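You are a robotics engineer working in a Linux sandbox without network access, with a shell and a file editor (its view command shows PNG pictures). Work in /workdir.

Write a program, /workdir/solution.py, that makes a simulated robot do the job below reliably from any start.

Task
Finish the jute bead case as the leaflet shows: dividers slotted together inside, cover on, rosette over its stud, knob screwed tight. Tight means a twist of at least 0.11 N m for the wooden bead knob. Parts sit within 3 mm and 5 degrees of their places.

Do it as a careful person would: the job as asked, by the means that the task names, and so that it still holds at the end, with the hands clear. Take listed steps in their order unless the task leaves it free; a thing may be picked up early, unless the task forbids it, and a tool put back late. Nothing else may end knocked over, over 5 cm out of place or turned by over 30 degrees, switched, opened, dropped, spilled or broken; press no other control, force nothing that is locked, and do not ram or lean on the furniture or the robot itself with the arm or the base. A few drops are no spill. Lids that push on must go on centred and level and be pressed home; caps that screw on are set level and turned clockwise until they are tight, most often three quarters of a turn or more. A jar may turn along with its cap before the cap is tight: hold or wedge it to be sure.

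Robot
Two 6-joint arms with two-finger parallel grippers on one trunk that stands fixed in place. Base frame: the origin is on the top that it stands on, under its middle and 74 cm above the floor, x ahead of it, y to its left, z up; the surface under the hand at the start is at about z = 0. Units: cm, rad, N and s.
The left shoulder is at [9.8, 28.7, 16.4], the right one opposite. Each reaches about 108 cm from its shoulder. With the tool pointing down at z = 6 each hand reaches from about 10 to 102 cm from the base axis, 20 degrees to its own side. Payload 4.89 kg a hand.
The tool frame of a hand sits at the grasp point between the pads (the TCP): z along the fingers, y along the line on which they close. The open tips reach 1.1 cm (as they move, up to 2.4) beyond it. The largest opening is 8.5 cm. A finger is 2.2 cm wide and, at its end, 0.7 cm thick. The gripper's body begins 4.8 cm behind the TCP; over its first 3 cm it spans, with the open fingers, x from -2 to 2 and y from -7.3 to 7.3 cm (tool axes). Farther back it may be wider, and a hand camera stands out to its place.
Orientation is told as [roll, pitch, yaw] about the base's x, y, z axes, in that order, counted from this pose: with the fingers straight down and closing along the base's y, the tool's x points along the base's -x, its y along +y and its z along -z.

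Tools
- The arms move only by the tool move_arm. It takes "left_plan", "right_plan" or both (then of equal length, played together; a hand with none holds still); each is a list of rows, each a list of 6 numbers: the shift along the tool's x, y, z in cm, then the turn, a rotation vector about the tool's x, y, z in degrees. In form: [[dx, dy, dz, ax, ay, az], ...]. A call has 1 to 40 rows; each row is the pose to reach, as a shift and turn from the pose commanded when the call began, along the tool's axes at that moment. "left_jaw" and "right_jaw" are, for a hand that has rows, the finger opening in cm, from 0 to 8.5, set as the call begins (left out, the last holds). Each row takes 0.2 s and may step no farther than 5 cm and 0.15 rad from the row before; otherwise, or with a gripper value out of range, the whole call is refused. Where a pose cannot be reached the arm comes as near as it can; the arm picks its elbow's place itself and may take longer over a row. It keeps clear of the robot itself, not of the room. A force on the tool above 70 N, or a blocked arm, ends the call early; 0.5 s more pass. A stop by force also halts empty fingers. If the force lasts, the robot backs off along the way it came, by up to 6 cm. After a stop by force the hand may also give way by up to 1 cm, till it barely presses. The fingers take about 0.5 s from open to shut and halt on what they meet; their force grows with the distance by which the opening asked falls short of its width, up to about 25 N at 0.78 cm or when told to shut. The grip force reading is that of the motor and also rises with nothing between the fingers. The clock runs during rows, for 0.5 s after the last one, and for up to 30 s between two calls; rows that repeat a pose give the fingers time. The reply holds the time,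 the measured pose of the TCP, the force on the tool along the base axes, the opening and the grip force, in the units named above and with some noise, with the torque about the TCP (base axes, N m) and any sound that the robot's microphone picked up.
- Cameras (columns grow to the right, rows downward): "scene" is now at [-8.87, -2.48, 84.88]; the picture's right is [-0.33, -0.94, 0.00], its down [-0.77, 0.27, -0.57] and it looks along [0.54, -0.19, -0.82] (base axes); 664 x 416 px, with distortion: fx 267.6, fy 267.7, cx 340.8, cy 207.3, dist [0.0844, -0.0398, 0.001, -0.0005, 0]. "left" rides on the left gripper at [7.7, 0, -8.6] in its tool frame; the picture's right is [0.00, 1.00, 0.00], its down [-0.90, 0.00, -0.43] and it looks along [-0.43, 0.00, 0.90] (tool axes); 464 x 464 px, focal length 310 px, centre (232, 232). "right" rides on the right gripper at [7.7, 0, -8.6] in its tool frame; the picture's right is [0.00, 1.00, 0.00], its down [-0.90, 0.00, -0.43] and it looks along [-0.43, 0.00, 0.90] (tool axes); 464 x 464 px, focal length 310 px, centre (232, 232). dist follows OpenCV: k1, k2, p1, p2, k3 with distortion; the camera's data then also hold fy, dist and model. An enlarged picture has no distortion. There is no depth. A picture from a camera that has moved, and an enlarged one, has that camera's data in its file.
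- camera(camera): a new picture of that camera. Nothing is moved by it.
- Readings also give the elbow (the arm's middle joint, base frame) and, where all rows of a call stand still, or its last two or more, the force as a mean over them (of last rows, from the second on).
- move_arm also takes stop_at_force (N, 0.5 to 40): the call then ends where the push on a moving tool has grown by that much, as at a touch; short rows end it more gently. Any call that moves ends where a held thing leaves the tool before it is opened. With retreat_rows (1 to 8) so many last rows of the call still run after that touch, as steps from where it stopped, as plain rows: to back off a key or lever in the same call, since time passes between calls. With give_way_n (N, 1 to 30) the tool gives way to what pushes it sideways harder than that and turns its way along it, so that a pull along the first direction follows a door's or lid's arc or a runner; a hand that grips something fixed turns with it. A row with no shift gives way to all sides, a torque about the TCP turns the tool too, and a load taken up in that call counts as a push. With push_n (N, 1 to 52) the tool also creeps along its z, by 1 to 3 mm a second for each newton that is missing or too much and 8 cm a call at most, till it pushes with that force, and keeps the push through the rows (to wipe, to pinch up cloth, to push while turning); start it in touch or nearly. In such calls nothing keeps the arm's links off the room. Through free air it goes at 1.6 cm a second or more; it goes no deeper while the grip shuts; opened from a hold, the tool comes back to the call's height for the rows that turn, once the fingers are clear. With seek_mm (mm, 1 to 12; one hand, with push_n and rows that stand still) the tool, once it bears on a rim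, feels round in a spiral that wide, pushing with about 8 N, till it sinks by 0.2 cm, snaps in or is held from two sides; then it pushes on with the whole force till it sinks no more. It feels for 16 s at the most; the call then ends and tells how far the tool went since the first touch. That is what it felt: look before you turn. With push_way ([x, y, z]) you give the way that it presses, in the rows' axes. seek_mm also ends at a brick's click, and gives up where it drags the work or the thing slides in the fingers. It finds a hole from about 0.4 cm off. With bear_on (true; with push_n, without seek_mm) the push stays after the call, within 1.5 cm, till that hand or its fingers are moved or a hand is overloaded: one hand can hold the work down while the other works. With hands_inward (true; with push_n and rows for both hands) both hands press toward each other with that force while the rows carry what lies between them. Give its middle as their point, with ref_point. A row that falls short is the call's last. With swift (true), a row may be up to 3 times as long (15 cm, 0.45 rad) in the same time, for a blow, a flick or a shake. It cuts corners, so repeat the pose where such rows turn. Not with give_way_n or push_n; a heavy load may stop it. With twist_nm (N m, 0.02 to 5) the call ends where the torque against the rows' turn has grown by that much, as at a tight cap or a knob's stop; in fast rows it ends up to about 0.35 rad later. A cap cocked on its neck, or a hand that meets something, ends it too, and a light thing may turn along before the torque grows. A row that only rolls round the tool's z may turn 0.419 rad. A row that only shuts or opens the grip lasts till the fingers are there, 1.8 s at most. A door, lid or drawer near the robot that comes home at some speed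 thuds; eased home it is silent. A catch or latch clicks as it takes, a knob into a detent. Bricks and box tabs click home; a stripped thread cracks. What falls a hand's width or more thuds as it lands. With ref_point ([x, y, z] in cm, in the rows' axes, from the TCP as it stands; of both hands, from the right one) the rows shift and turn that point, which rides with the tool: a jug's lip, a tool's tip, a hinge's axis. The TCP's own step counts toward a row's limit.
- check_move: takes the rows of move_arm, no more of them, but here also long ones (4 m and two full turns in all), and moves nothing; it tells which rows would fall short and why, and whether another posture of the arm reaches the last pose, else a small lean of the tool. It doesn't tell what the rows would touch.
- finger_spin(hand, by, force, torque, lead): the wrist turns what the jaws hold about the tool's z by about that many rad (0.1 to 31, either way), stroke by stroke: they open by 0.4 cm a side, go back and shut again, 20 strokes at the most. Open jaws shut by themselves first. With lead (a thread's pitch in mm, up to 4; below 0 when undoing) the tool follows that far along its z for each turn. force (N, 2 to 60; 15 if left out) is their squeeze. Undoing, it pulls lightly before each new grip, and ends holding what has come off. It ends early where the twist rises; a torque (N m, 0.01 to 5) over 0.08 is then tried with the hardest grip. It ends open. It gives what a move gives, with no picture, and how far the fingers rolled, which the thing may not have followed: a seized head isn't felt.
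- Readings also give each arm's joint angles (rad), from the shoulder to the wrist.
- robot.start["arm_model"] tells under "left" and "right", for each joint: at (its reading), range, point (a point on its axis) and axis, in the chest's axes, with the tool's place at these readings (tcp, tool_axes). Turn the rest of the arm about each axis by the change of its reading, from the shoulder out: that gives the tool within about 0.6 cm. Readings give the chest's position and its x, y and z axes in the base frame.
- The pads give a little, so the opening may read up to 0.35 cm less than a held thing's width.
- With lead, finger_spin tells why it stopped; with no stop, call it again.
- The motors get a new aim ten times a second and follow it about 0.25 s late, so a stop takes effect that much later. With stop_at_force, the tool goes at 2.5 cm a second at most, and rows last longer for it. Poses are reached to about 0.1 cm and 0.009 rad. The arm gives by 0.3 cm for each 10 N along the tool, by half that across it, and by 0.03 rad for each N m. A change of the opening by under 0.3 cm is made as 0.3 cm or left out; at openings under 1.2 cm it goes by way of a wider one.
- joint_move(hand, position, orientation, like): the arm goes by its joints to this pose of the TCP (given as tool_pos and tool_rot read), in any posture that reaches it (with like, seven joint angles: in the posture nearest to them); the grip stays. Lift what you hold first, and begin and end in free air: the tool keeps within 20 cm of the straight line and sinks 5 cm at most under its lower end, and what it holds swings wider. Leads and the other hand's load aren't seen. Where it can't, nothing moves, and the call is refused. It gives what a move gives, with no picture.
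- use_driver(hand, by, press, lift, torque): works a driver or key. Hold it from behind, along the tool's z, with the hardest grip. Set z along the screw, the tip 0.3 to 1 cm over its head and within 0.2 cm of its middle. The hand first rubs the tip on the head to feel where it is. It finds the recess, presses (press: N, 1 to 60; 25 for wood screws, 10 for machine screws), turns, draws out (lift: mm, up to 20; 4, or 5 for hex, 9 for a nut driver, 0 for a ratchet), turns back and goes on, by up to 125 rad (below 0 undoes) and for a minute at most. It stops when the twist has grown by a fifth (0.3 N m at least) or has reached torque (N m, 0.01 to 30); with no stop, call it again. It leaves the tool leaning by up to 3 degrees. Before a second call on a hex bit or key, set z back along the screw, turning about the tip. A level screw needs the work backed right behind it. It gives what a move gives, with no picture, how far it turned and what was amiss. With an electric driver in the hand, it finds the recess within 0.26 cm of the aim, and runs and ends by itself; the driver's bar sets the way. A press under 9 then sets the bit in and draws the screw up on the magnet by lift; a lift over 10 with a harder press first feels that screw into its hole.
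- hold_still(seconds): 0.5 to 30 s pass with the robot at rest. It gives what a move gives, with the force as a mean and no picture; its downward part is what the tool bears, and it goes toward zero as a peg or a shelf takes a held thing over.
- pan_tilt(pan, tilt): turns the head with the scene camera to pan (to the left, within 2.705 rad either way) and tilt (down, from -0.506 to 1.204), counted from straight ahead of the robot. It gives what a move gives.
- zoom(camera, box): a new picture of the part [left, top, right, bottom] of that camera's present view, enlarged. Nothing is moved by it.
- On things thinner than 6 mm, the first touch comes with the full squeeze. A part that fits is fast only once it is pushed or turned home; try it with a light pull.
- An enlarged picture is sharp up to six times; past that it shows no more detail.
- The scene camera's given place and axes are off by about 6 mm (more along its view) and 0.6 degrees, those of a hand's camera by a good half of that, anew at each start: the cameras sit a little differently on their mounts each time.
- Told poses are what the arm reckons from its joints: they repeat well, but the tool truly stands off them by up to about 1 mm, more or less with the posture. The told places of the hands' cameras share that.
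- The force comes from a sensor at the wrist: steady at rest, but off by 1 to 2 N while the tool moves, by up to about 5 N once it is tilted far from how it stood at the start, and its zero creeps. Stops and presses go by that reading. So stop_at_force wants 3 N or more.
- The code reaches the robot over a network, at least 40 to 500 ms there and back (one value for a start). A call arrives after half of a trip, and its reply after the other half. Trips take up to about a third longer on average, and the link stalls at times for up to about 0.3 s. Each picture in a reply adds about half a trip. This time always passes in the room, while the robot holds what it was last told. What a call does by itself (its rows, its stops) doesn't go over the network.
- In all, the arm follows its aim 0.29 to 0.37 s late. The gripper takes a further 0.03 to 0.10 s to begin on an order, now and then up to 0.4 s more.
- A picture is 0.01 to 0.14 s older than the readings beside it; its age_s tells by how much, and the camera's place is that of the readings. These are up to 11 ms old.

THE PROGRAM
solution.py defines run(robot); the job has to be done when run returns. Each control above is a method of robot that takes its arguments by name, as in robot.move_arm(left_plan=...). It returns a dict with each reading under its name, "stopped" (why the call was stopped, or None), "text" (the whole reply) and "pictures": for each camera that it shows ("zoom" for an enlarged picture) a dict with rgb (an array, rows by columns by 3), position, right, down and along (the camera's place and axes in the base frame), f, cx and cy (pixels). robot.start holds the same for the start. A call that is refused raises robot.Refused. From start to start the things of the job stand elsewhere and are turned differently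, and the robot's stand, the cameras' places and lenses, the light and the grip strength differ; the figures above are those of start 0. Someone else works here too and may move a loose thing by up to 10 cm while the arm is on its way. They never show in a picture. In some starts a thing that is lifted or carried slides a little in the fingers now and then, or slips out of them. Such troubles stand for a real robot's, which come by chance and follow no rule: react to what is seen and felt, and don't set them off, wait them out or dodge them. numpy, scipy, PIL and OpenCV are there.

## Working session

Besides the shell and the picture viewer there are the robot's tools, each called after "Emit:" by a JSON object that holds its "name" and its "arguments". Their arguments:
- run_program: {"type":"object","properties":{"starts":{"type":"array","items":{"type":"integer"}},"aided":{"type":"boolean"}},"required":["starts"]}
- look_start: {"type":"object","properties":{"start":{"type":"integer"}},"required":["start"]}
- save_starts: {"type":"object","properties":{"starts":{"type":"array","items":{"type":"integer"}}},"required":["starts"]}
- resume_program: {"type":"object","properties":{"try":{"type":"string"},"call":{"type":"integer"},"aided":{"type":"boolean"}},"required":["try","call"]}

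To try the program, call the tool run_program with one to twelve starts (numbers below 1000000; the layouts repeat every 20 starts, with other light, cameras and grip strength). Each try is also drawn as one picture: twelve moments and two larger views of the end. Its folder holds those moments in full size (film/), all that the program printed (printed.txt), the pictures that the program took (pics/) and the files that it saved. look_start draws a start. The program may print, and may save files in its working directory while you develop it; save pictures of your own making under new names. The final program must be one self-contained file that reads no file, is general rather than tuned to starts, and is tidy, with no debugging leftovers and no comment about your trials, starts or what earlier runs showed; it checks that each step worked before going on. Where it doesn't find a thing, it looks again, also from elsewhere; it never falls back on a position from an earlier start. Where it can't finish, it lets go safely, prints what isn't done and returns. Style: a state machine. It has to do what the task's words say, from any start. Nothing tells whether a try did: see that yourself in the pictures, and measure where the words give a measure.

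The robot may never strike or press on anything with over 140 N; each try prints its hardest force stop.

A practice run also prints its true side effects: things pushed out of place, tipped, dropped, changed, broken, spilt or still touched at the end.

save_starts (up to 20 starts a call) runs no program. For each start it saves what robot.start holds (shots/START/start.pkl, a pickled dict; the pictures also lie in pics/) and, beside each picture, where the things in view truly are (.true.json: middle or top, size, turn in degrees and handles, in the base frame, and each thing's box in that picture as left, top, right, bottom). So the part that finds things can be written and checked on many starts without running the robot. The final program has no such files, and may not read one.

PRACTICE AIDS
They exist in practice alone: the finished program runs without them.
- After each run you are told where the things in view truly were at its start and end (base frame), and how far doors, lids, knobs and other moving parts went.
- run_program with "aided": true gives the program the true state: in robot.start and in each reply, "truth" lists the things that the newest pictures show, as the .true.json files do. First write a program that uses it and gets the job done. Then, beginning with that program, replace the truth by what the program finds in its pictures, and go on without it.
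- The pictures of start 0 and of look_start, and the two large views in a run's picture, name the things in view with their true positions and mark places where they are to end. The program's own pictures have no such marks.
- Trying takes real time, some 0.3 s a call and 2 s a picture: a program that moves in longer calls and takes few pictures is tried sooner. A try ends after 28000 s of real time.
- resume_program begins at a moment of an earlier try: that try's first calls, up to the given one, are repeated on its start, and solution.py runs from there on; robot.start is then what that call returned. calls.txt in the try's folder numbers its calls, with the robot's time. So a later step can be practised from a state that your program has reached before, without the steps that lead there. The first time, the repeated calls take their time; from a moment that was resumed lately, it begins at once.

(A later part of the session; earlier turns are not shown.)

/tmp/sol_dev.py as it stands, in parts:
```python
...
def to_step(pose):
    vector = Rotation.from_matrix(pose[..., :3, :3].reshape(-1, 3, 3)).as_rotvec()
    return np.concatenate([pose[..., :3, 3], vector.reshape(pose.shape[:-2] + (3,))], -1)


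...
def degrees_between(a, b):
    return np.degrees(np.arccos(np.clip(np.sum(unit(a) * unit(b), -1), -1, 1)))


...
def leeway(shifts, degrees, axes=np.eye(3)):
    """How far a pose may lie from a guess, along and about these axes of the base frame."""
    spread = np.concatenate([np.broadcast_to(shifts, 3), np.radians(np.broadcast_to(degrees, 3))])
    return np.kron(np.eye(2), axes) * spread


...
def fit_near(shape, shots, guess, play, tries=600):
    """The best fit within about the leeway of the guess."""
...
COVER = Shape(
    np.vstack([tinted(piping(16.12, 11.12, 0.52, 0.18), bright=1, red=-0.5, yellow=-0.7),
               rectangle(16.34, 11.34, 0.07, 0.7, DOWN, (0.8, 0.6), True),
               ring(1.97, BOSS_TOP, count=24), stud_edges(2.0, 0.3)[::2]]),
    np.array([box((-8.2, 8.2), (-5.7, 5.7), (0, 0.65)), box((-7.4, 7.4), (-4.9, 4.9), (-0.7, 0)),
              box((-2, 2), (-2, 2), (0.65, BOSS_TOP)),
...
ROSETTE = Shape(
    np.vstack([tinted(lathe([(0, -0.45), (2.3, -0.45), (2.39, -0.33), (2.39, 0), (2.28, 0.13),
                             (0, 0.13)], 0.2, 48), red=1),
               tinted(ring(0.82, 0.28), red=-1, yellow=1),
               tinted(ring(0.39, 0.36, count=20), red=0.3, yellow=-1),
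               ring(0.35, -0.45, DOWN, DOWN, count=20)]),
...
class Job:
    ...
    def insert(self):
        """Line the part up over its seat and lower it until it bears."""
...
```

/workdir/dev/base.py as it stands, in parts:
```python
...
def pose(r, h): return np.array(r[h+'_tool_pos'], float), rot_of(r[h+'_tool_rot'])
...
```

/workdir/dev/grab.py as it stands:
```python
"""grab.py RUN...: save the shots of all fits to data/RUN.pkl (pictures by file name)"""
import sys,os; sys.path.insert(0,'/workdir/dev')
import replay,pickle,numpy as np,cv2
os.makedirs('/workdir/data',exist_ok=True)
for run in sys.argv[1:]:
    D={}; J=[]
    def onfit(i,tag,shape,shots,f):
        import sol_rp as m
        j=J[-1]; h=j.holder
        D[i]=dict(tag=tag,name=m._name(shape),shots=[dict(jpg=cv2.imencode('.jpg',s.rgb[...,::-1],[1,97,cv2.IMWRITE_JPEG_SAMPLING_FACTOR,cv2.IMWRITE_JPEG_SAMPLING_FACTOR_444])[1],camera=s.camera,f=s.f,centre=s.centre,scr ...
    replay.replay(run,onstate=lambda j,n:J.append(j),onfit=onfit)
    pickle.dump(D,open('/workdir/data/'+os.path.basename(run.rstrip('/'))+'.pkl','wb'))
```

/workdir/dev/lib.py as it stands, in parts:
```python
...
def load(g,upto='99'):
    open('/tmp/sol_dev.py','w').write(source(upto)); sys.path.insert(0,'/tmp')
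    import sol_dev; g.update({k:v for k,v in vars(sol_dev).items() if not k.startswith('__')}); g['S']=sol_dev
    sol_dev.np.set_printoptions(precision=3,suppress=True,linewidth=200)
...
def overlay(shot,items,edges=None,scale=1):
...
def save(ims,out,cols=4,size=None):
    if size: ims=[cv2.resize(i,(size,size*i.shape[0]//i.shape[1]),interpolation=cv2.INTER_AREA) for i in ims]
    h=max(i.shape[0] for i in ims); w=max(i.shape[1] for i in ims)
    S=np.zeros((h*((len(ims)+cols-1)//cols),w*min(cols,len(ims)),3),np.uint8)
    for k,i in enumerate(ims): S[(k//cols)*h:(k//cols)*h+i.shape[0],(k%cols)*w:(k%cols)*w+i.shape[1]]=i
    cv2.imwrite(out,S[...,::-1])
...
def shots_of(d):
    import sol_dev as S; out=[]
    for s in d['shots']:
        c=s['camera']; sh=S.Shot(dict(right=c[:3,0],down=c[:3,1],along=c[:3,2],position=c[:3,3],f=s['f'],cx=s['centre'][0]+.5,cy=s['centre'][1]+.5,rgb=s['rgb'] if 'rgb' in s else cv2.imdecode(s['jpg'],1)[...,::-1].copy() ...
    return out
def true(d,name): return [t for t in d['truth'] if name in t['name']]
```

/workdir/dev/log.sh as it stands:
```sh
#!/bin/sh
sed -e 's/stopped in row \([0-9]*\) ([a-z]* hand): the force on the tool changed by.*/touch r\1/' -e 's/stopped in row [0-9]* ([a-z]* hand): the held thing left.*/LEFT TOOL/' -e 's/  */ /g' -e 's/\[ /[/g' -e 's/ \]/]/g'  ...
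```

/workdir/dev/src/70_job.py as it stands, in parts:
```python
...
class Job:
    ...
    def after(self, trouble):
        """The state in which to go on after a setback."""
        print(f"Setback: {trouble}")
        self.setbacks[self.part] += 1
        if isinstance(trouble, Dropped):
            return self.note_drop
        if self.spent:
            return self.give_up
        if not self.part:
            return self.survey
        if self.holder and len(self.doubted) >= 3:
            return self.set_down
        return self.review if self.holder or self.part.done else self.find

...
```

Emit:
{"name": "run_program", "arguments": {"starts": [14,15,21,23,27,28,29,20], "aided": true}}

```text
start 14: the program ran to its end; ended at 1233 s after 607 calls; force stops 0; side effects: none; picture: runs/024_start14/film.png
truly, at the start (base frame, cm): long card divider middle [27.5, 9.0, 2.8], turned 0.0 degrees; long card divider middle [27.5, 14.5, 2.8], turned 0.0 degrees; short card divider middle [27.5, 20.0, 2.8], turned 0.0 degrees; short card divider middle [27.5, 25.5, 2.8], turned 0.0 degrees; short card divider middle [27.5, 31.0, 2.8], turned 0.0 degrees; bead case cover middle [27.5, -26.0, 3.2], turned -90.0 degrees; pierced rosette middle [15.3, -34.4, 1.1], turned -4.0 degrees; wooden bead knob middle [30.7, -46.0, 1.1], turned 174.0 degrees; bead case leaflet middle [54.0, -5.1, 13.3], turned -97.0 degrees; jute bead case middle [27.5, -4.5, 3.5], turned -90.0 degrees; project board middle [27.5, -4.5, 1.4], turned -90.0 degrees
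truly, at the end (base frame, cm): long card divider middle [29.2, -4.4, 3.3], turned -90.0 degrees; long card divider middle [25.8, -4.4, 3.3], turned -90.0 degrees; short card divider middle [27.5, -8.2, 3.3], turned 0.0 degrees; short card divider middle [27.5, -4.5, 3.3], turned 0.0 degrees; short card divider middle [27.5, -0.7, 3.3], turned 0.0 degrees; bead case cover middle [27.5, -4.5, 7.7], turned -89.0 degrees; pierced rosette middle [27.5, -4.5, 8.3], turned -23.0 degrees; wooden bead knob middle [27.5, -4.5, 9.8], turned -167.0 degrees; bead case leaflet middle [54.0, -5.1, 13.3], turned -97.0 degrees; jute bead case middle [27.5, -4.5, 3.5], turned -90.0 degrees
setbacks 12 | The bead case is finished.

start 15: the program ran to its end; ended at 856 s after 571 calls; force stops 0; side effects: none; picture: runs/024_start15/film.png
truly, at the start (base frame, cm): long card divider middle [27.5, 19.0, 2.8], turned 0.0 degrees; long card divider middle [27.5, 24.5, 2.8], turned 0.0 degrees; short card divider middle [27.5, 30.0, 2.8], turned 0.0 degrees; short card divider middle [27.5, 35.5, 2.8], turned 0.0 degrees; short card divider middle [27.5, 41.0, 2.8], turned 0.0 degrees; bead case cover middle [30.6, -16.2, 3.2], turned -111.0 degrees; pierced rosette middle [24.0, -35.9, 0.5], turned 114.0 degrees; wooden bead knob middle [18.4, -6.8, 1.9], turned -105.0 degrees; bead case leaflet middle [53.2, 15.6, 13.3], turned -83.0 degrees; jute bead case middle [27.5, 5.5, 3.5], turned -90.0 degrees; project board middle [27.5, 5.5, 1.4], turned -90.0 degrees
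truly, at the end (base frame, cm): long card divider middle [29.2, 5.5, 3.3], turned -90.0 degrees; long card divider middle [25.8, 5.5, 3.3], turned -90.0 degrees; short card divider middle [27.5, 1.7, 3.3], turned 0.0 degrees; short card divider middle [27.5, 5.5, 3.3], turned 0.0 degrees; short card divider middle [27.5, 9.3, 3.3], turned 0.0 degrees; bead case cover middle [27.5, 5.5, 7.7], turned -90.0 degrees; pierced rosette middle [44.0, -24.1, 0.5], turned 43.0 degrees; wooden bead knob middle [18.4, -6.8, 1.9], turned -105.0 degrees; bead case leaflet middle [53.2, 15.6, 13.3], turned -83.0 degrees; light switch rocker middle [68.5, -47.0, 45.3], turned to 7.0 degrees (shut -7.0, open 7.0); jute bead case middle [27.5, 5.5, 3.5], turned -90.0 degrees; project board middle [27.5, 5.5, 1.4], turned -90.0 degrees
truly, parts that move: light switch rocker turns from -7 (shut) to 7 (open) degrees: 7 at the start, 7 to 7 on the way, 7 at the end
setbacks 19 | Not done: long divider, long divider, short divider, short divider, short divider, cover, rosette, knob.

start 21: the program ran to its end; ended at 957 s after 458 calls; force stops 0; side effects: none; picture: runs/024_start21/film.png
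truly, at the start (base frame, cm): long card divider middle [32.5, 14.0, 2.8], turned 0.0 degrees; long card divider middle [32.5, 19.5, 2.8], turned 0.0 degrees; short card divider middle [32.5, 25.0, 2.8], turned 0.0 degrees; short card divider middle [32.5, 30.5, 2.8], turned 0.0 degrees; short card divider middle [32.5, 36.0, 2.8], turned 0.0 degrees; bead case cover middle [32.5, -21.0, 3.2], turned -90.0 degrees; pierced rosette middle [21.3, -26.3, 1.3], turned -94.0 degrees; wooden bead knob middle [21.7, -12.9, 1.9], turned 97.0 degrees; bead case leaflet middle [58.9, 0.6, 13.3], turned -98.0 degrees; jute bead case middle [32.5, 0.5, 3.5], turned -90.0 degrees; project board middle [32.5, 0.5, 1.4], turned -90.0 degrees
truly, at the end (base frame, cm): bead case cover middle [32.5, 0.4, 7.7], turned -90.0 degrees; pierced rosette middle [32.5, 0.3, 8.3], turned -74.0 degrees; wooden bead knob middle [32.5, 0.4, 9.8], turned 107.0 degrees
setbacks 6 | The bead case is finished.

start 23: the program ran to its end; ended at 1377 s after 739 calls; force stops 0; side effects: none; picture: runs/024_start23/film.png
truly, at the start (base frame, cm): long card divider middle [32.5, 14.0, 2.8], turned 0.0 degrees; long card divider middle [32.5, 19.5, 2.8], turned 0.0 degrees; short card divider middle [32.5, 25.0, 2.8], turned 0.0 degrees; short card divider middle [32.5, 30.5, 2.8], turned 0.0 degrees; short card divider middle [32.5, 36.0, 2.8], turned 0.0 degrees; bead case cover middle [34.3, -19.8, 3.2], turned 76.0 degrees; pierced rosette middle [12.5, -25.4, 0.5], turned 142.0 degrees; wooden bead knob middle [44.7, -32.8, 1.4], turned -113.0 degrees; bead case leaflet middle [58.4, 0.7, 13.3], turned -98.0 degrees; jute bead case middle [32.5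, 0.5, 3.5], turned -90.0 degrees; project board middle [32.5, 0.5, 1.4], turned -90.0 degrees
truly, at the end (base frame, cm): long card divider middle [34.3, 0.7, 3.3], turned -90.0 degrees; long card divider middle [30.9, 0.7, 3.3], turned -90.0 degrees; short card divider middle [32.6, -3.1, 3.3], turned 0.0 degrees; short card divider middle [32.6, 0.7, 3.3], turned 0.0 degrees; short card divider middle [32.6, 4.5, 3.3], turned 0.0 degrees; bead case cover middle [28.0, -24.0, 3.2], turned 46.0 degrees; pierced rosette middle [12.5, -25.4, 0.5], turned 142.0 degrees; wooden bead knob middle [44.7, -32.8, 1.4], turned -115.0 degrees
setbacks 18 | Not done: long divider, cover, rosette, knob.

start 27: the program ran to its end; ended at 901 s after 466 calls; force stops 0; side effects: none; picture: runs/024_start27/film.png
truly, at the start (base frame, cm): long card divider middle [32.5, 9.0, 2.8], turned 0.0 degrees; long card divider middle [32.5, 14.5, 2.8], turned 0.0 degrees; short card divider middle [32.5, 20.0, 2.8], turned 0.0 degrees; short card divider middle [32.5, 25.5, 2.8], turned 0.0 degrees; short card divider middle [32.5, 31.0, 2.8], turned 0.0 degrees; bead case cover middle [38.1, -23.9, 3.2], turned -81.0 degrees; pierced rosette middle [21.8, -36.6, 1.4], turned 131.0 degrees; wooden bead knob middle [40.2, -46.0, 1.1], turned -177.0 degrees; bead case leaflet middle [59.9, 6.0, 13.3], turned -94.0 degrees; jute bead case middle [32.5, -4.5, 3.5], turned -90.0 degrees; project board middle [32.5, -4.5, 1.4], turned -90.0 degrees
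truly, at the end (base frame, cm): long card divider middle [34.2, -4.5, 3.3], turned -90.0 degrees; long card divider middle [30.8, -4.5, 3.3], turned -90.0 degrees; short card divider middle [32.5, -8.3, 3.3], turned 0.0 degrees; short card divider middle [32.4, -4.5, 3.3], turned 0.0 degrees; short card divider middle [32.5, -0.7, 3.3], turned 0.0 degrees; bead case cover middle [32.5, -4.5, 7.7], turned -89.0 degrees; pierced rosette middle [32.5, -4.5, 8.3], turned 171.0 degrees; wooden bead knob middle [32.5, -4.5, 9.8], turned -173.0 degrees; jute bead case middle [32.5, -4.5, 3.5], turned -90.0 degrees; bead case leaflet middle [59.9, 6.0, 13.3], turned -94.0 degrees
setbacks 5 | The bead case is finished.

start 28: the program ran to its end; ended at 1521 s after 991 calls; force stops 0; side effects: none; picture: runs/024_start28/film.png
truly, at the start (base frame, cm): long card divider middle [32.5, 14.0, 2.8], turned 0.0 degrees; long card divider middle [32.5, 19.5, 2.8], turned 0.0 degrees; short card divider middle [32.5, 25.0, 2.8], turned 0.0 degrees; short card divider middle [32.5, 30.5, 2.8], turned 0.0 degrees; short card divider middle [32.5, 36.0, 2.8], turned 0.0 degrees; bead case cover middle [36.5, -20.4, 3.2], turned -63.0 degrees; pierced rosette middle [20.7, -38.2, 1.1], turned 170.0 degrees; wooden bead knob middle [19.2, -19.7, 1.1], turned 82.0 degrees; bead case leaflet middle [59.8, -4.4, 13.3], turned -90.0 degrees; jute bead case middle [32.5, 0.5, 3.5], turned -90.0 degrees; project board middle [32.5, 0.5, 1.4], turned -90.0 degrees
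truly, at the end (base frame, cm): long card divider middle [34.2, 0.4, 3.3], turned -90.0 degrees; long card divider middle [30.8, 0.4, 3.3], turned -90.0 degrees; short card divider middle [32.5, -3.4, 3.3], turned -1.0 degrees; short card divider middle [32.5, 0.4, 3.3], turned 0.0 degrees; short card divider middle [32.6, 4.2, 3.3], turned 0.0 degrees; bead case cover middle [35.9, -24.0, 3.2], turned -102.0 degrees; pierced rosette middle [20.7, -38.2, 1.1], turned 169.0 degrees; wooden bead knob middle [19.2, -19.7, 1.1], turned 82.0 degrees; light switch rocker middle [73.5, -52.0, 45.3], turned to 7.0 degrees (shut -7.0, open 7.0)
truly, parts that move: light switch rocker turns from -7 (shut) to 7 (open) degrees: 7 at the start, 7 to 7 on the way, 7 at the end
setbacks 19 | Not done: cover, rosette, knob.

start 29: the program ran to its end; ended at 695 s after 423 calls; force stops 0; side effects: bb long0 is still touched; bb long1 is still touched; picture: runs/024_start29/film.png
truly, at the start (base frame, cm): long card divider middle [32.5, 14.0, 2.8], turned 0.0 degrees; long card divider middle [32.5, 19.5, 2.8], turned 0.0 degrees; short card divider middle [32.5, 25.0, 2.8], turned 0.0 degrees; short card divider middle [32.5, 30.5, 2.8], turned 0.0 degrees; short card divider middle [32.5, 36.0, 2.8], turned 0.0 degrees; bead case cover middle [36.7, -19.7, 3.2], turned -109.0 degrees; pierced rosette middle [22.6, -31.3, 1.4], turned 119.0 degrees; wooden bead knob middle [36.7, -32.1, 1.9], turned 66.0 degrees; bead case leaflet middle [59.3, -8.1, 13.3], turned -90.0 degrees; jute bead case middle [32.5, 0.5, 3.5], turned -90.0 degrees; project board middle [32.5, 0.5, 1.4], turned -90.0 degrees
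truly, at the end (base frame, cm): long card divider middle [33.8, 37.4, 32.3], turned 0.0 degrees; long card divider middle [33.8, 34.1, 32.2], turned 0.0 degrees; short card divider middle [37.6, 35.7, 32.5], turned 90.0 degrees; short card divider middle [33.8, 35.7, 32.3], turned 90.0 degrees; short card divider middle [30.0, 35.7, 32.0], turned 90.0 degrees; bead case cover middle [35.9, -20.0, 3.2], turned -121.0 degrees; pierced rosette middle [22.6, -31.4, 1.4], turned 119.0 degrees; wooden bead knob middle [36.7, -32.2, 1.9], turned 66.0 degrees; jute bead case middle [33.8, 35.7, 32.2], turned 0.0 degrees; light switch rocker middle [73.5, -52.0, 45.3], turned to 7.0 degrees (shut -7.0, open 7.0); bead case leaflet middle [59.3, -8.1, 13.3], turned -90.0 degrees
truly, parts that move: light switch rocker turns from -7 (shut) to 7 (open) degrees: 7 at the start, 7 to 7 on the way, 7 at the end
setbacks 14 | Not done: long divider, long divider, short divider, short divider, short divider, cover, rosette, knob.

start 20: the program ran to its end; ended at 667 s after 320 calls; force stops 0; side effects: none; picture: runs/024_start20/film.png
truly, at the start (base frame, cm): long card divider middle [32.5, 14.0, 2.8], turned 0.0 degrees; long card divider middle [32.5, 19.5, 2.8], turned 0.0 degrees; short card divider middle [32.5, 25.0, 2.8], turned 0.0 degrees; short card divider middle [32.5, 30.5, 2.8], turned 0.0 degrees; short card divider middle [32.5, 36.0, 2.8], turned 0.0 degrees; bead case cover middle [37.9, -20.2, 3.2], turned -102.0 degrees; pierced rosette middle [22.3, -39.0, 1.2], turned 59.0 degrees; wooden bead knob middle [44.6, -36.6, 1.4], turned -9.0 degrees; bead case leaflet middle [59.7, 2.4, 13.3], turned -90.0 degrees; jute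 bead case middle [32.5, 0.5, 3.5], turned -90.0 degrees; project board middle [32.5, 0.5, 1.4], turned -90.0 degrees
truly, at the end (base frame, cm): long card divider middle [34.2, 0.5, 3.3], turned -89.0 degrees; long card divider middle [30.8, 0.5, 3.3], turned -89.0 degrees; short card divider middle [32.6, -3.3, 3.3], turned 1.0 degrees; short card divider middle [32.5, 0.5, 3.3], turned 0.0 degrees; short card divider middle [32.5, 4.4, 3.3], turned 1.0 degrees; bead case cover middle [32.5, 0.5, 7.7], turned -89.0 degrees; pierced rosette middle [32.5, 0.5, 8.3], turned 42.0 degrees; wooden bead knob middle [32.5, 0.5, 9.8], turned -1.0 degrees
setbacks 1 | The bead case is finished.
```

```bash
cd /workdir; for r in runs/024*; do echo "== $r"; grep -h Setback $r/log.txt | sed 's/Setback: //' | uniq -c | tr -s ' ' | tr '\n' ';' | cut -c1-900; echo; done; W=150 dev/log.sh runs/024_start21 | grep -B7 -A2 -m1 "has left"
```

```text
== runs/024_start14
 1 the place for the cover is not seen; 2 the long divider has left its place; 2 the short divider has left its place; 1 the place for the cover is not seen; 2 the long divider has left its place; 2 the short divider has left its place; 1 the rosette has turned in the hand; 1 the knob stuck 1.5 cm over its seat;

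== runs/024_start15
 1 the place for the cover is not seen; 2 the long divider has left its place; 3 the short divider has left its place; 1 the cover is no longer where it was seen; 1 the other hand can't get a view of the rosette; 1 the cover has left its place; 2 the long divider has left its place; 3 the short divider has left its place; 5 no hand can get at the long divider;

== runs/024_start20
 1 the short divider slipped out of the left hand;

== runs/024_start21
 1 the place for the cover is not seen; 2 the long divider has left its place; 3 the short divider has left its place;

== runs/024_start23
 1 the cover stuck 0.6 cm over its seat; 2 the long divider has left its place; 3 the short divider has left its place; 1 the place for the cover is not seen; 2 the long divider has left its place; 3 the short divider has left its place; 2 the long divider stuck 4.5 cm over its seat; 1 the long divider is not seen in the hand; 1 the place for the cover is not seen; 1 the long divider has left its place; 1 the long divider is not seen in its place;

== runs/024_start27
 1 the place for the cover is not seen; 2 the long divider has left its place; 2 the short divider has left its place;

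== runs/024_start28
 1 the short divider slipped out of the left hand; 1 the place for the cover is not seen; 2 the long divider has left its place; 3 the short divider has left its place; 1 the place for the cover is not seen; 2 the long divider has left its place; 2 the short divider has left its place; 1 the place for the cover is not seen; 2 the long divider has left its place; 2 the short divider has left its place; 1 the short divider slipped out of the left hand; 1 the place for the cover is not seen;

== runs/024_start29
 1 the fingers did not get hold of the cover; 1 the cover stuck 0.6 cm over its seat; 2 the long divider has left its place; 3 the short divider has left its place; 2 the long divider is no longer where it was seen; 1 the fingers did not get hold of the long divider; 1 the long divider has left its place; 3 the left arm was stopped on its way;

[find]  #184 f47 spot [133] cover x2 sup 1.07 st 0.00 [131 114]/[229 193] sc 133 [32.49 -20.95 3.19] tilt 0.3 yaw 90.3 ERR [-0.01 0.05 -0.01] T 0 yaw 
[reach] [close]  #187 f48 close cover x1 sup 1.05 st 0.00 [116]/[205] sc 58 [32.45 -20.98 3.2] tilt 0.2 yaw 90.4 ERR [-0.05 0.02 0.] T 0 yaw -90
[carry_over] [align] Setback: the place for the cover is not seen
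[review]  #210 f50 review long x2 sup 0.35 st 0.00 [3 17]/[30 52] UNSEEN sc 2 [34.16 0.49 3.32] tilt 0.1 yaw 90.1 ERR [-0.04 -0.01 0.02] T 0 yaw -90
 #214 f51 spot [26, 25, 25, 23, 22, 21] long x2 sup 0.68 st 0.00 [20 36]/[54 63] sc 27 [33.95 0.76 3.46] tilt 6.3 yaw 84.8 ERR [-0.25 0.26 0.16] T 0 y
 #217 f52 spot [41, 41, 39, 38, 37, 36] long x3 sup 0.67 st 0.00 [23 38 28]/[60 69 58] sc 42 [33.81 0.31 3.05] tilt 170.4 yaw 82.8 ERR [-0.39 -0.19 -0
 #220 f53 spot [43, 42, 39, 30, 27, 25] long x4 sup 0.61 st 0.00 [22 35 22 27]/[62 70 57 57] UNSEEN sc 43 [33.74 0.19 3.07] tilt 172.5 yaw 82.6 ERR [-
Setback: the long divider has left its place
[review]  #230 f54 review long x2 sup 0.36 st 0.00 [18 3]/[55 26] UNSEEN sc 3 [30.73 0.47 3.31] tilt 0.2 yaw 89.8 ERR [-0.07 -0.03 0.01] T 0 yaw -90
 #232 f55 spot [8, 5, 4, 4, 4, 4] long x2 sup 0.48 st 0.00 [10 10]/[30 30] UNSEEN sc 8 [30.74 2.37 3.49] tilt 13.3 yaw 96.6 ERR [-0.06 1.87 0.19] T 0 
```

```bash
cd /workdir && grep -h "measure stud" runs/02[1-4]*/log.txt | awk '{print $7,$10 $11}' | sort -n | head -5 | tr '\n' ';'; echo; grep -h "review \(cover\|rosette\|knob\)" runs/024*/log.txt | awk '{print $4,$7,$9}' | sort | tr '\n' ';'; echo; for r in 23 29; do W=170 dev/log.sh runs/024_start$r | grep -B6 -m1 "cover stuck"; done; W=170 dev/log.sh runs/024_start29 | grep -B5 -m1 "hold of the cover"; W=170 dev/log.sh runs/024_start15 | grep -B3 -m1 "cover is no longer";  W=170 dev/log.sh runs/024_start15 | grep -B5 -m1 "get a view"
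```

```text
0.29 [3]/[4]UNSEEN;0.50 [11]/[36]UNSEEN;0.65 [13]/[33]sc;0.91 [20]/[36]sc;0.93 [21]/[38]sc;
cover 0.00 0.00;cover 1.02 0.00;cover 1.06 0.00;cover 1.10 0.00;cover 1.10 0.00;cover 1.11 0.00;cover 1.13 0.00;knob 0.82 0.06;knob 0.84 0.08;knob 0.93 0.00;knob 0.98 0.03;rosette 0.80 0.23;rosette 0.97 0.00;rosette 0.99 0.00;rosette 1.01 0.00;rosette 1.13 0.00;
 #179 f46 review short x2 sup 1.01 st 0.00 [35 31]/[45 49] sc 47 [32.55 4.35 3.35] tilt 0.4 yaw 179.7 ERR [0.05 0.05 0.05] T 0 yaw 0
[find]  #185 f47 spot [104, 22] cover x2 sup 0.92 st 0.00 [123 94]/[251 182] sc 105 [34.36 -19.71 3.28] tilt 0.6 yaw 75.4 ERR [0.06 0.09 0.08] T 0 yaw 76
[reach] [close]  #188 f48 close cover x1 sup 1.06 st 0.00 [122]/[214] sc 65 [34.38 -19.76 3.26] tilt 0.5 yaw 75.5 ERR [0.08 0.04 0.06] T 0 yaw 76
[carry_over] [align]  #201 f50 measure cover x2 sup 0.89 st 0.00 [76 68]/[151 147] sc 60 [32.53 0.54 9.9] tilt 1.5 yaw 90.3 ERR [0.13 0.04 0.1] T 0 yaw 91
 #201 f51 measure cover x2 sup 0.89 st 0.00 [75 68]/[151 147] sc 59 [32.53 0.55 9.9] tilt 1.6 yaw 90.3 ERR [0.13 0.05 0.1] T 0 yaw 91
[insert]  #204 right [32.46, 0.58, 9.77] F [-0.6, -0.2, 0.3] w 3.2 touch r8
Setback: the cover stuck 0.6 cm over its seat
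Setback: the fingers did not get hold of the cover
[find]  #200 f49 spot [131, 44] cover x2 sup 1.07 st 0.00 [118 125]/[211 210] sc 132 [36.66 -19.7 3.19] tilt 0.2 yaw 72.0 ERR [-0.04 0. -0.01] T 0 yaw -108
[reach] [close]  #203 f50 close cover x1 sup 1.10 st 0.00 [127]/[214] sc 69 [36.64 -19.69 3.18] tilt 0.2 yaw 72.1 ERR [-0.06 0.01 -0.02] T 0 yaw -108
[carry_over] [align]  #216 f52 measure cover x2 sup 1.01 st 0.00 [89 68]/[144 144] sc 76 [32.39 0.51 10.1] tilt 3.0 yaw 90.9 ERR [-0.01 0.01 0.2] T 0 yaw -89
 #216 f53 measure cover x2 sup 1.00 st 0.00 [87 68]/[144 144] sc 75 [32.41 0.53 10.21] tilt 1.4 yaw 90.9 ERR [0.01 0.03 0.31] T 0 yaw -89
[insert]  #220 right [32.38, 0.55, 9.63] F [-0.5, 0.7, -0.2] w 3.23 touch r8
Setback: the cover stuck 0.6 cm over its seat
 #180 f44 review short x2 sup 0.71 st 0.00 [25 20]/[45 45] sc 26 [32.42 -3.39 3.32] tilt 0.3 yaw -179.7 ERR [-0.08 0.01 0.02] T 3 yaw 0
 #180 f45 review short x2 sup 0.79 st 0.00 [28 23]/[45 47] sc 32 [32.41 0.49 3.31] tilt 0.5 yaw 179.9 ERR [-0.09 0.09 0.01] T 1 yaw 0
 #180 f46 review short x2 sup 0.80 st 0.00 [28 23]/[44 47] sc 32 [32.43 4.27 3.31] tilt 0.1 yaw 180.0 ERR [-0.07 0.17 0.01] T 0 yaw 0
[find]  #186 f47 spot [134, 89] cover x2 sup 1.04 st 0.00 [124 119]/[231 202] sc 134 [36.67 -19.73 3.17] tilt 0.7 yaw 71.4 ERR [-0.03 0.07 -0.03] T 0 yaw -109
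[reach] [close]  #189 f48 close cover x1 sup 1.09 st 0.00 [126]/[214] sc 69 [36.66 -19.71 3.16] tilt 0.3 yaw 71.6 ERR [-0.04 0.09 -0.04] T 0 yaw -109
Setback: the fingers did not get hold of the cover
 #367 f75 review short x2 sup 0.74 st 0.00 [23 16]/[46 28] sc 23 [27.47 9.34 3.31] tilt 0.2 yaw -180.0 ERR [-0.03 0.04 0.01] T 0 yaw 0
[find]  #371 f76 spot [143, 63] cover x2 sup 1.06 st 0.00 [120 128]/[191 244] sc 143 [44.11 -24.01 2.83] tilt 3.1 yaw 45.2 ERR [0.01 0.09 0.03] T 4 yaw -135
[reach] [close]  #374 f77 close cover x1 sup 0.15 st 0.00 [16]/[204] UNSEEN sc -17 [44.12 -24.04 2.83] tilt 3.2 yaw 45.2 ERR [-5.88 2.26 0.53] T 0 yaw -143
Setback: the cover is no longer where it was seen
[release] [check]  #452 f88 check cover x2 sup 1.01 st 0.00 [76 110]/[144 197] sc 94 [27.47 5.51 7.8] tilt 0.3 yaw 89.8 ERR [-0.03 0.01 0.1] T 0 yaw -90
 #452 f89 check cover x2 sup 1.01 st 0.00 [76 110]/[145 197] sc 94 [27.47 5.51 7.8] tilt 0.3 yaw 89.8 ERR [-0.03 0.01 0.1] T 0 yaw -90
The cover is seen 1.0 mm and 0.4 degrees from its place.
[find]  #458 f90 spot [57, 34, 33, 10, 9, 5] rosette x2 sup 1.09 st 0.00 [56 54]/[99 94] sc 58 [24.06 -35.94 0.65] tilt 2.4 yaw -0.2 ERR [0.06 -0.04 0.15] T 0 yaw 114
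[reach] [close]  #461 f91 close rosette x1 sup 1.19 st 0.00 [62]/[100] sc 32 [24.09 -35.92 0.65] tilt 2.4 yaw 133.5 ERR [0.09 -0.02 0.15] T 0 yaw 114
[carry_over] [align] Setback: the other hand can't get a view of the rosette
```

```bash
cd /workdir && W=170 dev/log.sh runs/024_start14 | grep -v "check right\|check left" | grep -B6 -A8 "rosette has turned\|knob stuck" | grep -v review; for r in runs/02[124]*; do grep -A4 -m1 "^\[align\] cover" $r/log.txt | grep "cover x2" | tail -1 | sed 's/.*sup/sup/; s/  */ /g'; grep -A1 -m1 "^\[insert\] cover" $r/log.txt | tail -1 | sed 's/stopped.*//; s/.*move_arm/   /' ; done | paste - - | cut -c1-210
```

```text
The cover is seen 0.9 mm and 0.2 degrees from its place.
 #484 f109 spot [57, 24, 23, 11, 0] rosette x2 sup 1.08 st 0.00 [52 54]/[96 93] sc 58 [15.34 -34.4 1.15] tilt 13.5 yaw -6.6 ERR [0.04 0. 0.05] T 15 yaw -4
[close]  #489 f110 close rosette x1 sup 1.18 st 0.00 [60]/[98] sc 33 [15.31 -34.42 1.16] tilt 13.5 yaw 7.3 ERR [0.01 -0.02 0.06] T 15 yaw -4
[carry_over] [align]  #500 f111 measure stud x1 sup 0.29 st 0.00 [3]/[4] UNSEEN sc 2 [27.55 -4.5 7.7] tilt 0.0 yaw 90.1 ERR [0.05 0.1 -0.] T 0 yaw -90
 #500 f112 measure rosette x2 sup 1.08 st 0.00 [51 24]/[95 39] sc 40 [30.33 -2.92 11.51] tilt 17.3 yaw 14.1 ERR [0.03 -0.02 0.01] T 18 yaw 3
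 #500 f113 measure rosette x2 sup 1.07 st 0.00 [51 24]/[95 39] sc 39 [30.33 -2.92 11.51] tilt 17.5 yaw 14.2 ERR [0.03 -0.02 0.01] T 18 yaw 3
Setback: the rosette has turned in the hand
[carry_over] [hand_over] [set_down]  #509 right [25.41, -28.8, 2.98] F [-0.6, 1.7, 4.4] w 4.17 touch r7
[find]  #517 f115 spot [75, 43, 4] rosette x2 sup 1.27 st 0.00 [64 64]/[99 95] sc 76 [23.98 -27.99 1.5] tilt 3.0 yaw 1.2 ERR [-0.02 0.01 0.1] T 0 yaw -52
[reach] [close]  #520 f116 close rosette x1 sup 1.31 st 0.00 [68]/[99] sc 38 [23.96 -27.99 1.5] tilt 3.0 yaw 1.3 ERR [-0.04 0.01 0.1] T 0 yaw -52
[carry_over] [align]  #532 f117 measure stud x1 sup 1.05 st 0.00 [21]/[33] sc 14 [27.56 -4.54 7.7] tilt 0.0 yaw 90.1 ERR [0.06 0.06 -0.] T 0 yaw -90
 #532 f118 measure rosette x2 sup 1.15 st 0.00 [59 18]/[95 34] sc 40 [30.31 -2.9 11.62] tilt 0.5 yaw 29.7 ERR [0.01 -0. 0.02] T 3 yaw -23
 #532 f119 measure rosette x2 sup 1.15 st 0.00 [57 21]/[95 35] sc 41 [30.3 -2.91 11.64] tilt 1.5 yaw 29.6 ERR [-0. -0.01 0.04] T 3 yaw -23
[insert]  #536 right [27.47, -4.63, 12.59] F [-0.1, 0.4, 0.4] w 4.2 touch r9
--
[reach] [close]  #550 f123 close knob x1 sup 1.11 st 0.00 [50]/[67] sc 30 [30.72 -46.02 1.21] tilt 90.4 yaw -95.3 ERR [0.02 -0.02 0.11] T 90 yaw 174
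[align]  #564 f124 measure stud x1 sup 1.22 st 0.00 [32]/[43] sc 21 [27.69 -4.56 7.7] tilt 0.0 yaw 90.1 ERR [0.09 0.14 0.] T 0 yaw -90
 #564 f125 measure knob x2 sup 1.02 st 0.03 [47 35]/[66 52] sc 50 [28.63 -2.73 12.29] tilt 0.5 yaw -120.4 ERR [0.03 -0.03 0.09] T 1 yaw -102
 #564 f126 measure knob x2 sup 1.02 st 0.03 [47 35]/[66 52] sc 50 [28.63 -2.72 12.29] tilt 0.8 yaw -120.3 ERR [0.03 -0.02 0.09] T 1 yaw -102
[insert]  #566 right [26.92, -5.86, 13.35] F [0.6, 0.7, 0.7] w 2.41 right hand out of reach, approached as far as the arm can: row 2 (row 2: the arm would meet the robot'
 #567 right [26.92, -5.85, 13.05] F [0.5, 0.7, 0.7] w 2.41 right hand out of reach, approached as far as the arm can: row 1, 2 (row 1: the arm would meet the robot's body
Setback: the knob stuck 1.5 cm over its seat
[carry_over] [align]  #579 f129 measure stud x1 sup 1.20 st 0.00 [31]/[44] sc 21 [27.7 -4.61 7.71] tilt 0.0 yaw 90.1 ERR [0.1 0.09 0.01] T 0 yaw -90
 #579 f130 measure knob x2 sup 1.07 st 0.00 [46 41]/[66 54] sc 55 [29.05 -2.91 12.2] tilt 1.0 yaw -134.5 ERR [0.05 0.09 0.1] T 1 yaw -116
 #579 f131 measure knob x2 sup 1.07 st 0.00 [47 41]/[66 54] sc 55 [29.07 -2.91 12.2] tilt 2.2 yaw -134.4 ERR [0.07 0.09 0.1] T 1 yaw -116
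[insert]  #581 right [26.51, -5.79, 11.72] F [1.0, 0.8, 0.9] w 2.41 touch r11
[release] [check]  #585 f132 check knob x2 sup 0.93 st 0.03 [36 43]/[57 67] sc 48 [27.58 -4.62 10.43] tilt 0.6 yaw -134.5 ERR [-0.02 0.08 0.03] T 0 yaw -117
 #585 f133 check knob x2 sup 0.93 st 0.06 [37 42]/[57 67] sc 47 [27.58 -4.62 10.43] tilt 0.4 yaw -134.5 ERR [-0.02 0.08 0.03] T 0 yaw -117
sup 1.02 st 0.00 [86 82]/[155 149] sc 86 [32.58 -9.51 9.81] tilt 2.0 yaw 90.1 ERR [ 0.08 -0.01 0.01] true tilt 0 yaw -90	    right [32.61, -9.41, 9.48] F [0.4, -0.7, 0.7] w 3.24 
sup 0.99 st 0.00 [93 64]/[145 148] sc 73 [32.61 0.55 9.77] tilt 2.1 yaw 90.6 ERR [ 0.01 -0.05 0.07] true tilt 0 yaw 91	    right [32.31, 0.46, 9.79] F [0.3, -1.1, 1.6] w 3.25 
sup 0.96 st 0.00 [94 71]/[165 152] sc 79 [32.42 -4.55 9.84] tilt 0.7 yaw -90.2 ERR [-0.08 -0.05 0.04] true tilt 0 yaw -90	    right [32.44, -4.4, 9.44] F [-0.1, 1.1, -0.6] w 3.24 
sup 0.94 st 0.00 [65 82]/[151 138] sc 65 [27.74 5.6 9.75] tilt 2.1 yaw 88.9 ERR [ 0.14 0. -0.05] true tilt 0 yaw 90	    right [27.37, 5.4, 9.29] F [0.1, 0.4, 0.6] w 3.23 
sup 1.23 st 0.00 [104 80]/[153 125] sc 105 [32.33 0.55 10.03] tilt 0.5 yaw 90.2 ERR [-0.07 0.05 0.13] true tilt 1 yaw -91	    right [32.47, 0.46, 9.65] F [0.4, -0.1, -0.1] w 3.18 
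sup 1.01 st 0.00 [79 81]/[158 136] sc 76 [32.53 -9.45 9.37] tilt 0.9 yaw 88.5 ERR [-0.07 0.05 -0.13] true tilt 0 yaw -92	    right [32.55, -9.49, 9.76] F [0.6, -0.9, 0.6] w 3.2 
sup 1.04 st 0.00 [90 68]/[147 134] sc 80 [32.45 0.49 9.93] tilt 0.8 yaw 90.1 ERR [ 0.05 -0.01 0.13] true tilt 0 yaw -91	    right [32.44, 0.57, 9.76] F [-0.3, 0.5, -0.7] w 3.28 
sup 1.19 st 0.00 [107 82]/[163 129] sc 109 [32.59 -4.45 9.73] tilt 0.8 yaw 90.2 ERR [-0.11 0.05 0.03] true tilt 1 yaw -90	    right [32.41, -4.52, 9.37] F [0.0, -0.9, 0.7] w 3.36 
sup 1.12 st 0.00 [93 90]/[155 146] sc 97 [27.48 -4.52 9.84] tilt 1.5 yaw 90.5 ERR [ 0.08 -0.02 -0.06] true tilt 0 yaw -90	    right [27.45, -4.53, 9.29] F [0.5, 0.5, 1.0] w 3.16 
sup 1.21 st 0.00 [ 91 103]/[154 144] sc 109 [32.65 -9.53 9.81] tilt 1.0 yaw 90.0 ERR [ 0.05 -0.03 -0.09] true tilt 1 yaw -90	    right [32.43, -9.44, 9.49] F [0.2, 0.3, 2.2] w 3.19 
sup 0.97 st 0.00 [95 51]/[148 131] sc 69 [32.48 0.46 9.94] tilt 0.6 yaw 90.1 ERR [-0.22 -0.04 0.14] true tilt 0 yaw -90	    right [32.56, 0.45, 9.83] F [0.0, 0.0, 1.2] w 3.2 
sup 1.04 st 0.00 [80 91]/[153 149] sc 85 [32.37 0.32 9.92] tilt 0.6 yaw 92.0 ERR [-0.03 -0.08 0.02] true tilt 1 yaw -89	    right [32.57, 0.51, 9.36] F [-0.2, 0.4, 1.0] w 3.25 
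sup 0.79 st 0.00 [66 62]/[149 150] sc 46 [32.52 0.56 9.74] tilt 4.6 yaw 89.9 ERR [0.12 0.06 0.04] true tilt 1 yaw -89	    right [32.26, 0.4, 9.42] F [0.5, -0.3, 0.5] w 3.27 
    right [27.52, -4.56, 9.34] F [0.1, -0.8, 0.8] w 3.16 	    right [27.51, 5.55, 9.27] F [-0.4, -0.5, 0.7] w 3.2 
sup 1.00 st 0.00 [88 80]/[158 154] sc 80 [32.66 0.56 9.79] tilt 3.9 yaw 91.1 ERR [ 0.06 0.06 -0.11] true tilt 1 yaw -89	    right [32.17, 0.35, 9.63] F [0.3, -0.1, -0.1] w 3.28 
    left [32.51, 0.54, 9.41] F [0.7, 0.0, -1.2] w 3.25 	sup 0.89 st 0.00 [75 68]/[151 147] sc 59 [32.53 0.55 9.9 ] tilt 1.6 yaw 90.3 ERR [0.13 0.05 0.1 ] true tilt 0 yaw 91
    right [32.46, 0.58, 9.77] F [-0.6, -0.2, 0.3] w 3.2 	    right [32.51, -4.43, 9.34] F [-0.1, 0.1, 0.8] w 3.28 
sup 1.00 st 0.00 [87 68]/[144 144] sc 75 [32.41 0.53 10.21] tilt 1.4 yaw 90.9 ERR [0.01 0.03 0.31] true tilt 0 yaw -89	    right [32.38, 0.55, 9.63] F [-0.5, 0.7, -0.2] w 3.23 
```

```bash
cd /workdir && grep "cover x2" runs/022_start19/log.txt | sed -n 4,5p | cut -c1-60; (python3 dev/grab.py runs/022_start1{2,3,6,7,8,9} > /dev/null &  python3 dev/grab.py runs/021_start{2,4,5,6,10,11} >/dev/null; wait); ls data; cat dev/snap.py
```

```text
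   #219 f48 <genexpr> cover x2 sup 0.79 st 0.00 [66 61]/[149
   #219 f49 <genexpr> cover x2 sup 0.79 st 0.00 [66 62]/[149
018_start0.pkl
018_start2.pkl
018_start3.pkl
020_start2.pkl
020_start4.pkl
020_start5.pkl
020_start6.pkl
021_start10.pkl
021_start11.pkl
021_start2.pkl
021_start4.pkl
021_start5.pkl
021_start6.pkl
022_start12.pkl
022_start13.pkl
022_start16.pkl
022_start17.pkl
022_start18.pkl
022_start19.pkl
cal.pk
cov7.pkl
"""job_at(RUN,STATE,PART,nth): a Job restored from a snapshot, with a robot that always arrives"""
import sys,pickle,numpy as np
sys.path.insert(0,'/workdir/dev')
import lib
class Stop(BaseException): pass
def job_at(run,state,part,nth=0):
    open('/tmp/sol_snap.py','w').write(lib.source()+open('/workdir/dev/wrap.py').read()); sys.path.insert(0,'/tmp'); sys.dont_write_bytecode=True
    import sol_snap as m
    st,calls=pickle.load(open(run+'/calls.pkl','rb'))
    for p in st['pictures'].values(): p['rgb']=np.zeros((464,464,3),np.uint8)
    class R:
        start=st
        class Refused(Exception): pass
        def check_move(s,**k): return dict(text='every row is in reach')
        def __getattr__(s,n): raise Stop(n)
    j=m.Job(R()); s=[x for x in map(pickle.loads,pickle.load(open(run+'/snap.pkl','rb'))) if x['state']==state and x['part']==part][nth]
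    m._restore(j,s)
    def follow(a,poses,jaw=None,**o):
        a.tool=a.aim=poses[-1]
        if jaw is not None: a.width=a.jaw=jaw
        print('   move',a.side,len(poses),'->',a.tool[:3,3],'lean %.0f'%m.lean_of(a.tool)); return True
    m.Arm.follow=follow
    return m,j
```

```bash
cd /workdir && cat > dev/cv1.py <<'E'
import sys; sys.path.insert(0,'dev')
import lib,pickle,cv2,glob
lib.load(globals())
ims=[]
for f in ('022_start19','021_start10'):
    D=pickle.load(open(f'data/{f}.pkl','rb'))
    d=[d for d in D.values() if d['name']=='cover' and d['tool'] is not None][0]
    shots=lib.shots_of(d); print(d['width'],lib.true(d,'cover'),np.degrees(to_step(inv(d['tool']@d['grip'])@d['pose'])[3:]))
    ims+=[lib.overlay(s,[(COVER,d['pose'])]) for s in shots]
lib.save(ims,'pics/a.png',4)
E
python3 dev/cv1.py
```

```text
3.27 [{'name': 'bead case cover', 'centre': [32.4, 0.5, 9.7], 'size': [16.4, 11.4, 4.6], 'yaw': -89.0, 'tilt': 1, 'foot_top_z': [7.2, 12.2]}] [ 4.092  2.525 -0.354]
3.24 [{'name': 'bead case cover', 'centre': [32.5, -9.5, 9.8], 'size': [16.4, 11.4, 4.6], 'yaw': -90.0, 'tilt': 0, 'foot_top_z': [7.5, 12.2]}] [ 1.93  -0.256  0.134]
```

View /workdir/pics/a.png

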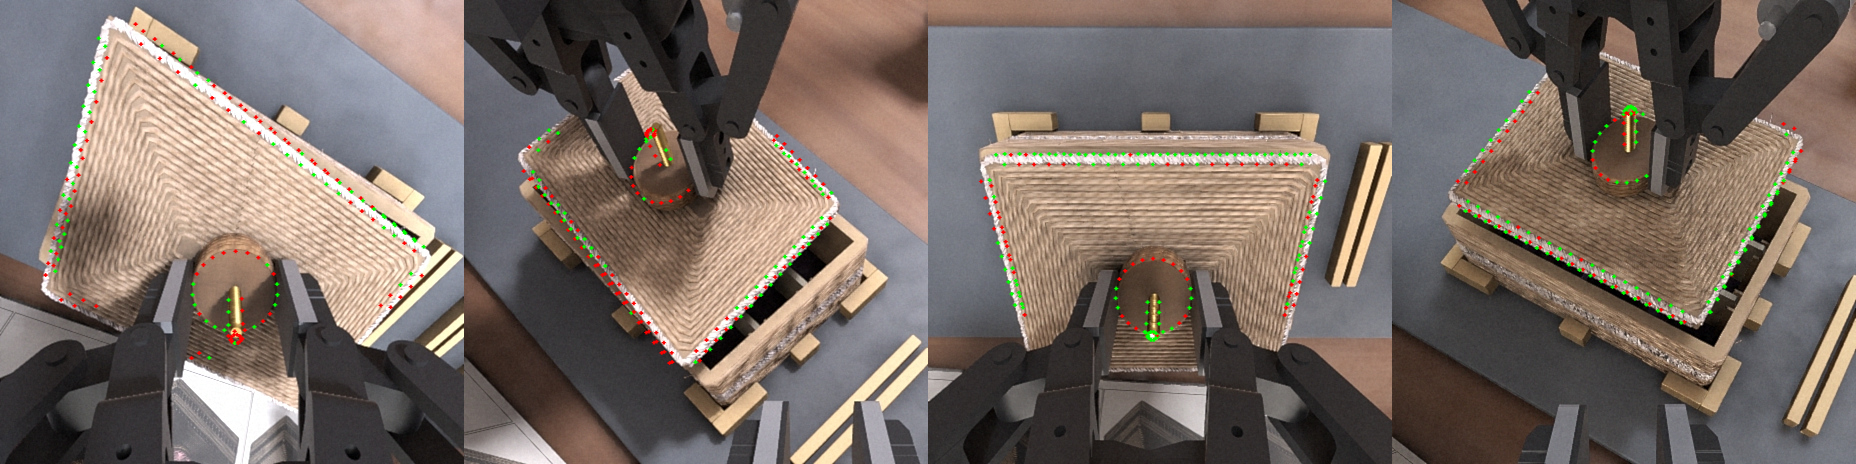

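```bash
cd /workdir && cat > dev/cv2.py <<'E'
import sys; sys.path.insert(0,'dev')
import lib,pickle,cv2,glob
lib.load(globals())
name=sys.argv[1]; SH={'cover':COVER,'rosette':ROSETTE}[name]; W={'cover':4.0,'rosette':4.7}[name]
for f in sorted(glob.glob('data/02[12]*.pkl')):
    D=pickle.load(open(f,'rb'))
    d=[d for d in D.values() if d['name']==name and d['tool'] is not None][0]
    shots=lib.shots_of(d); T=lib.true(d,name)[0]; R=[]
    for k in d['width']/W+np.arange(-.05,.051,.0125):
        for s in shots: s.squeeze=d['tool']@np.diag([1,k,1,1])@inv(d['tool'])
        fit=fit_near(SH,shots,d['tool']@d['grip'],leeway((.5,.06,.5),(1.5,6,6),d['tool'][:3,:3]),500)
        R.append((fit.score,k,degrees_between(fit.pose[:3,2],Z),fit.pose[:3,3]+fit.pose[:3,2]*(1.6 if name=='cover' else 0)-T['centre']))
    b=max(R,key=lambda r:r[0]); print(f[5:-4],'w',d['width'],'w/W %.3f'%(d['width']/W),'best k %.3f'%b[1],'tilt %.1f'%b[2],T['tilt'],b[3].round(2),[int(r[0]) for r in R])
E
python3 dev/cv2.py cover > /tmp/o1 & python3 dev/cv2.py rosette > /tmp/o2; wait; cat /tmp/o1 /tmp/o2
```

```text
Traceback (most recent call last):
  File "/workdir/dev/cv2.py", line 2, in <module>
    import lib,pickle,cv2,glob
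  File "/workdir/dev/lib.py", line 9, in <module>
    import numpy as np, cv2
  File "/workdir/dev/cv2.py", line 8, in <module>
    shots=lib.shots_of(d); T=lib.true(d,name)[0]; R=[]
          ^^^^^^^^^^^^
AttributeError: module 'lib' has no attribute 'shots_of' (consider renaming '/workdir/dev/lib.py' if it has the same name as a library you intended to import)
Traceback (most recent call last):
  File "/workdir/dev/cv2.py", line 2, in <module>
    import lib,pickle,cv2,glob
  File "/workdir/dev/lib.py", line 9, in <module>
    import numpy as np, cv2
  File "/workdir/dev/cv2.py", line 8, in <module>
    shots=lib.shots_of(d); T=lib.true(d,name)[0]; R=[]
          ^^^^^^^^^^^^
AttributeError: module 'lib' has no attribute 'shots_of' (consider renaming '/workdir/dev/lib.py' if it has the same name as a library you intended to import)
```

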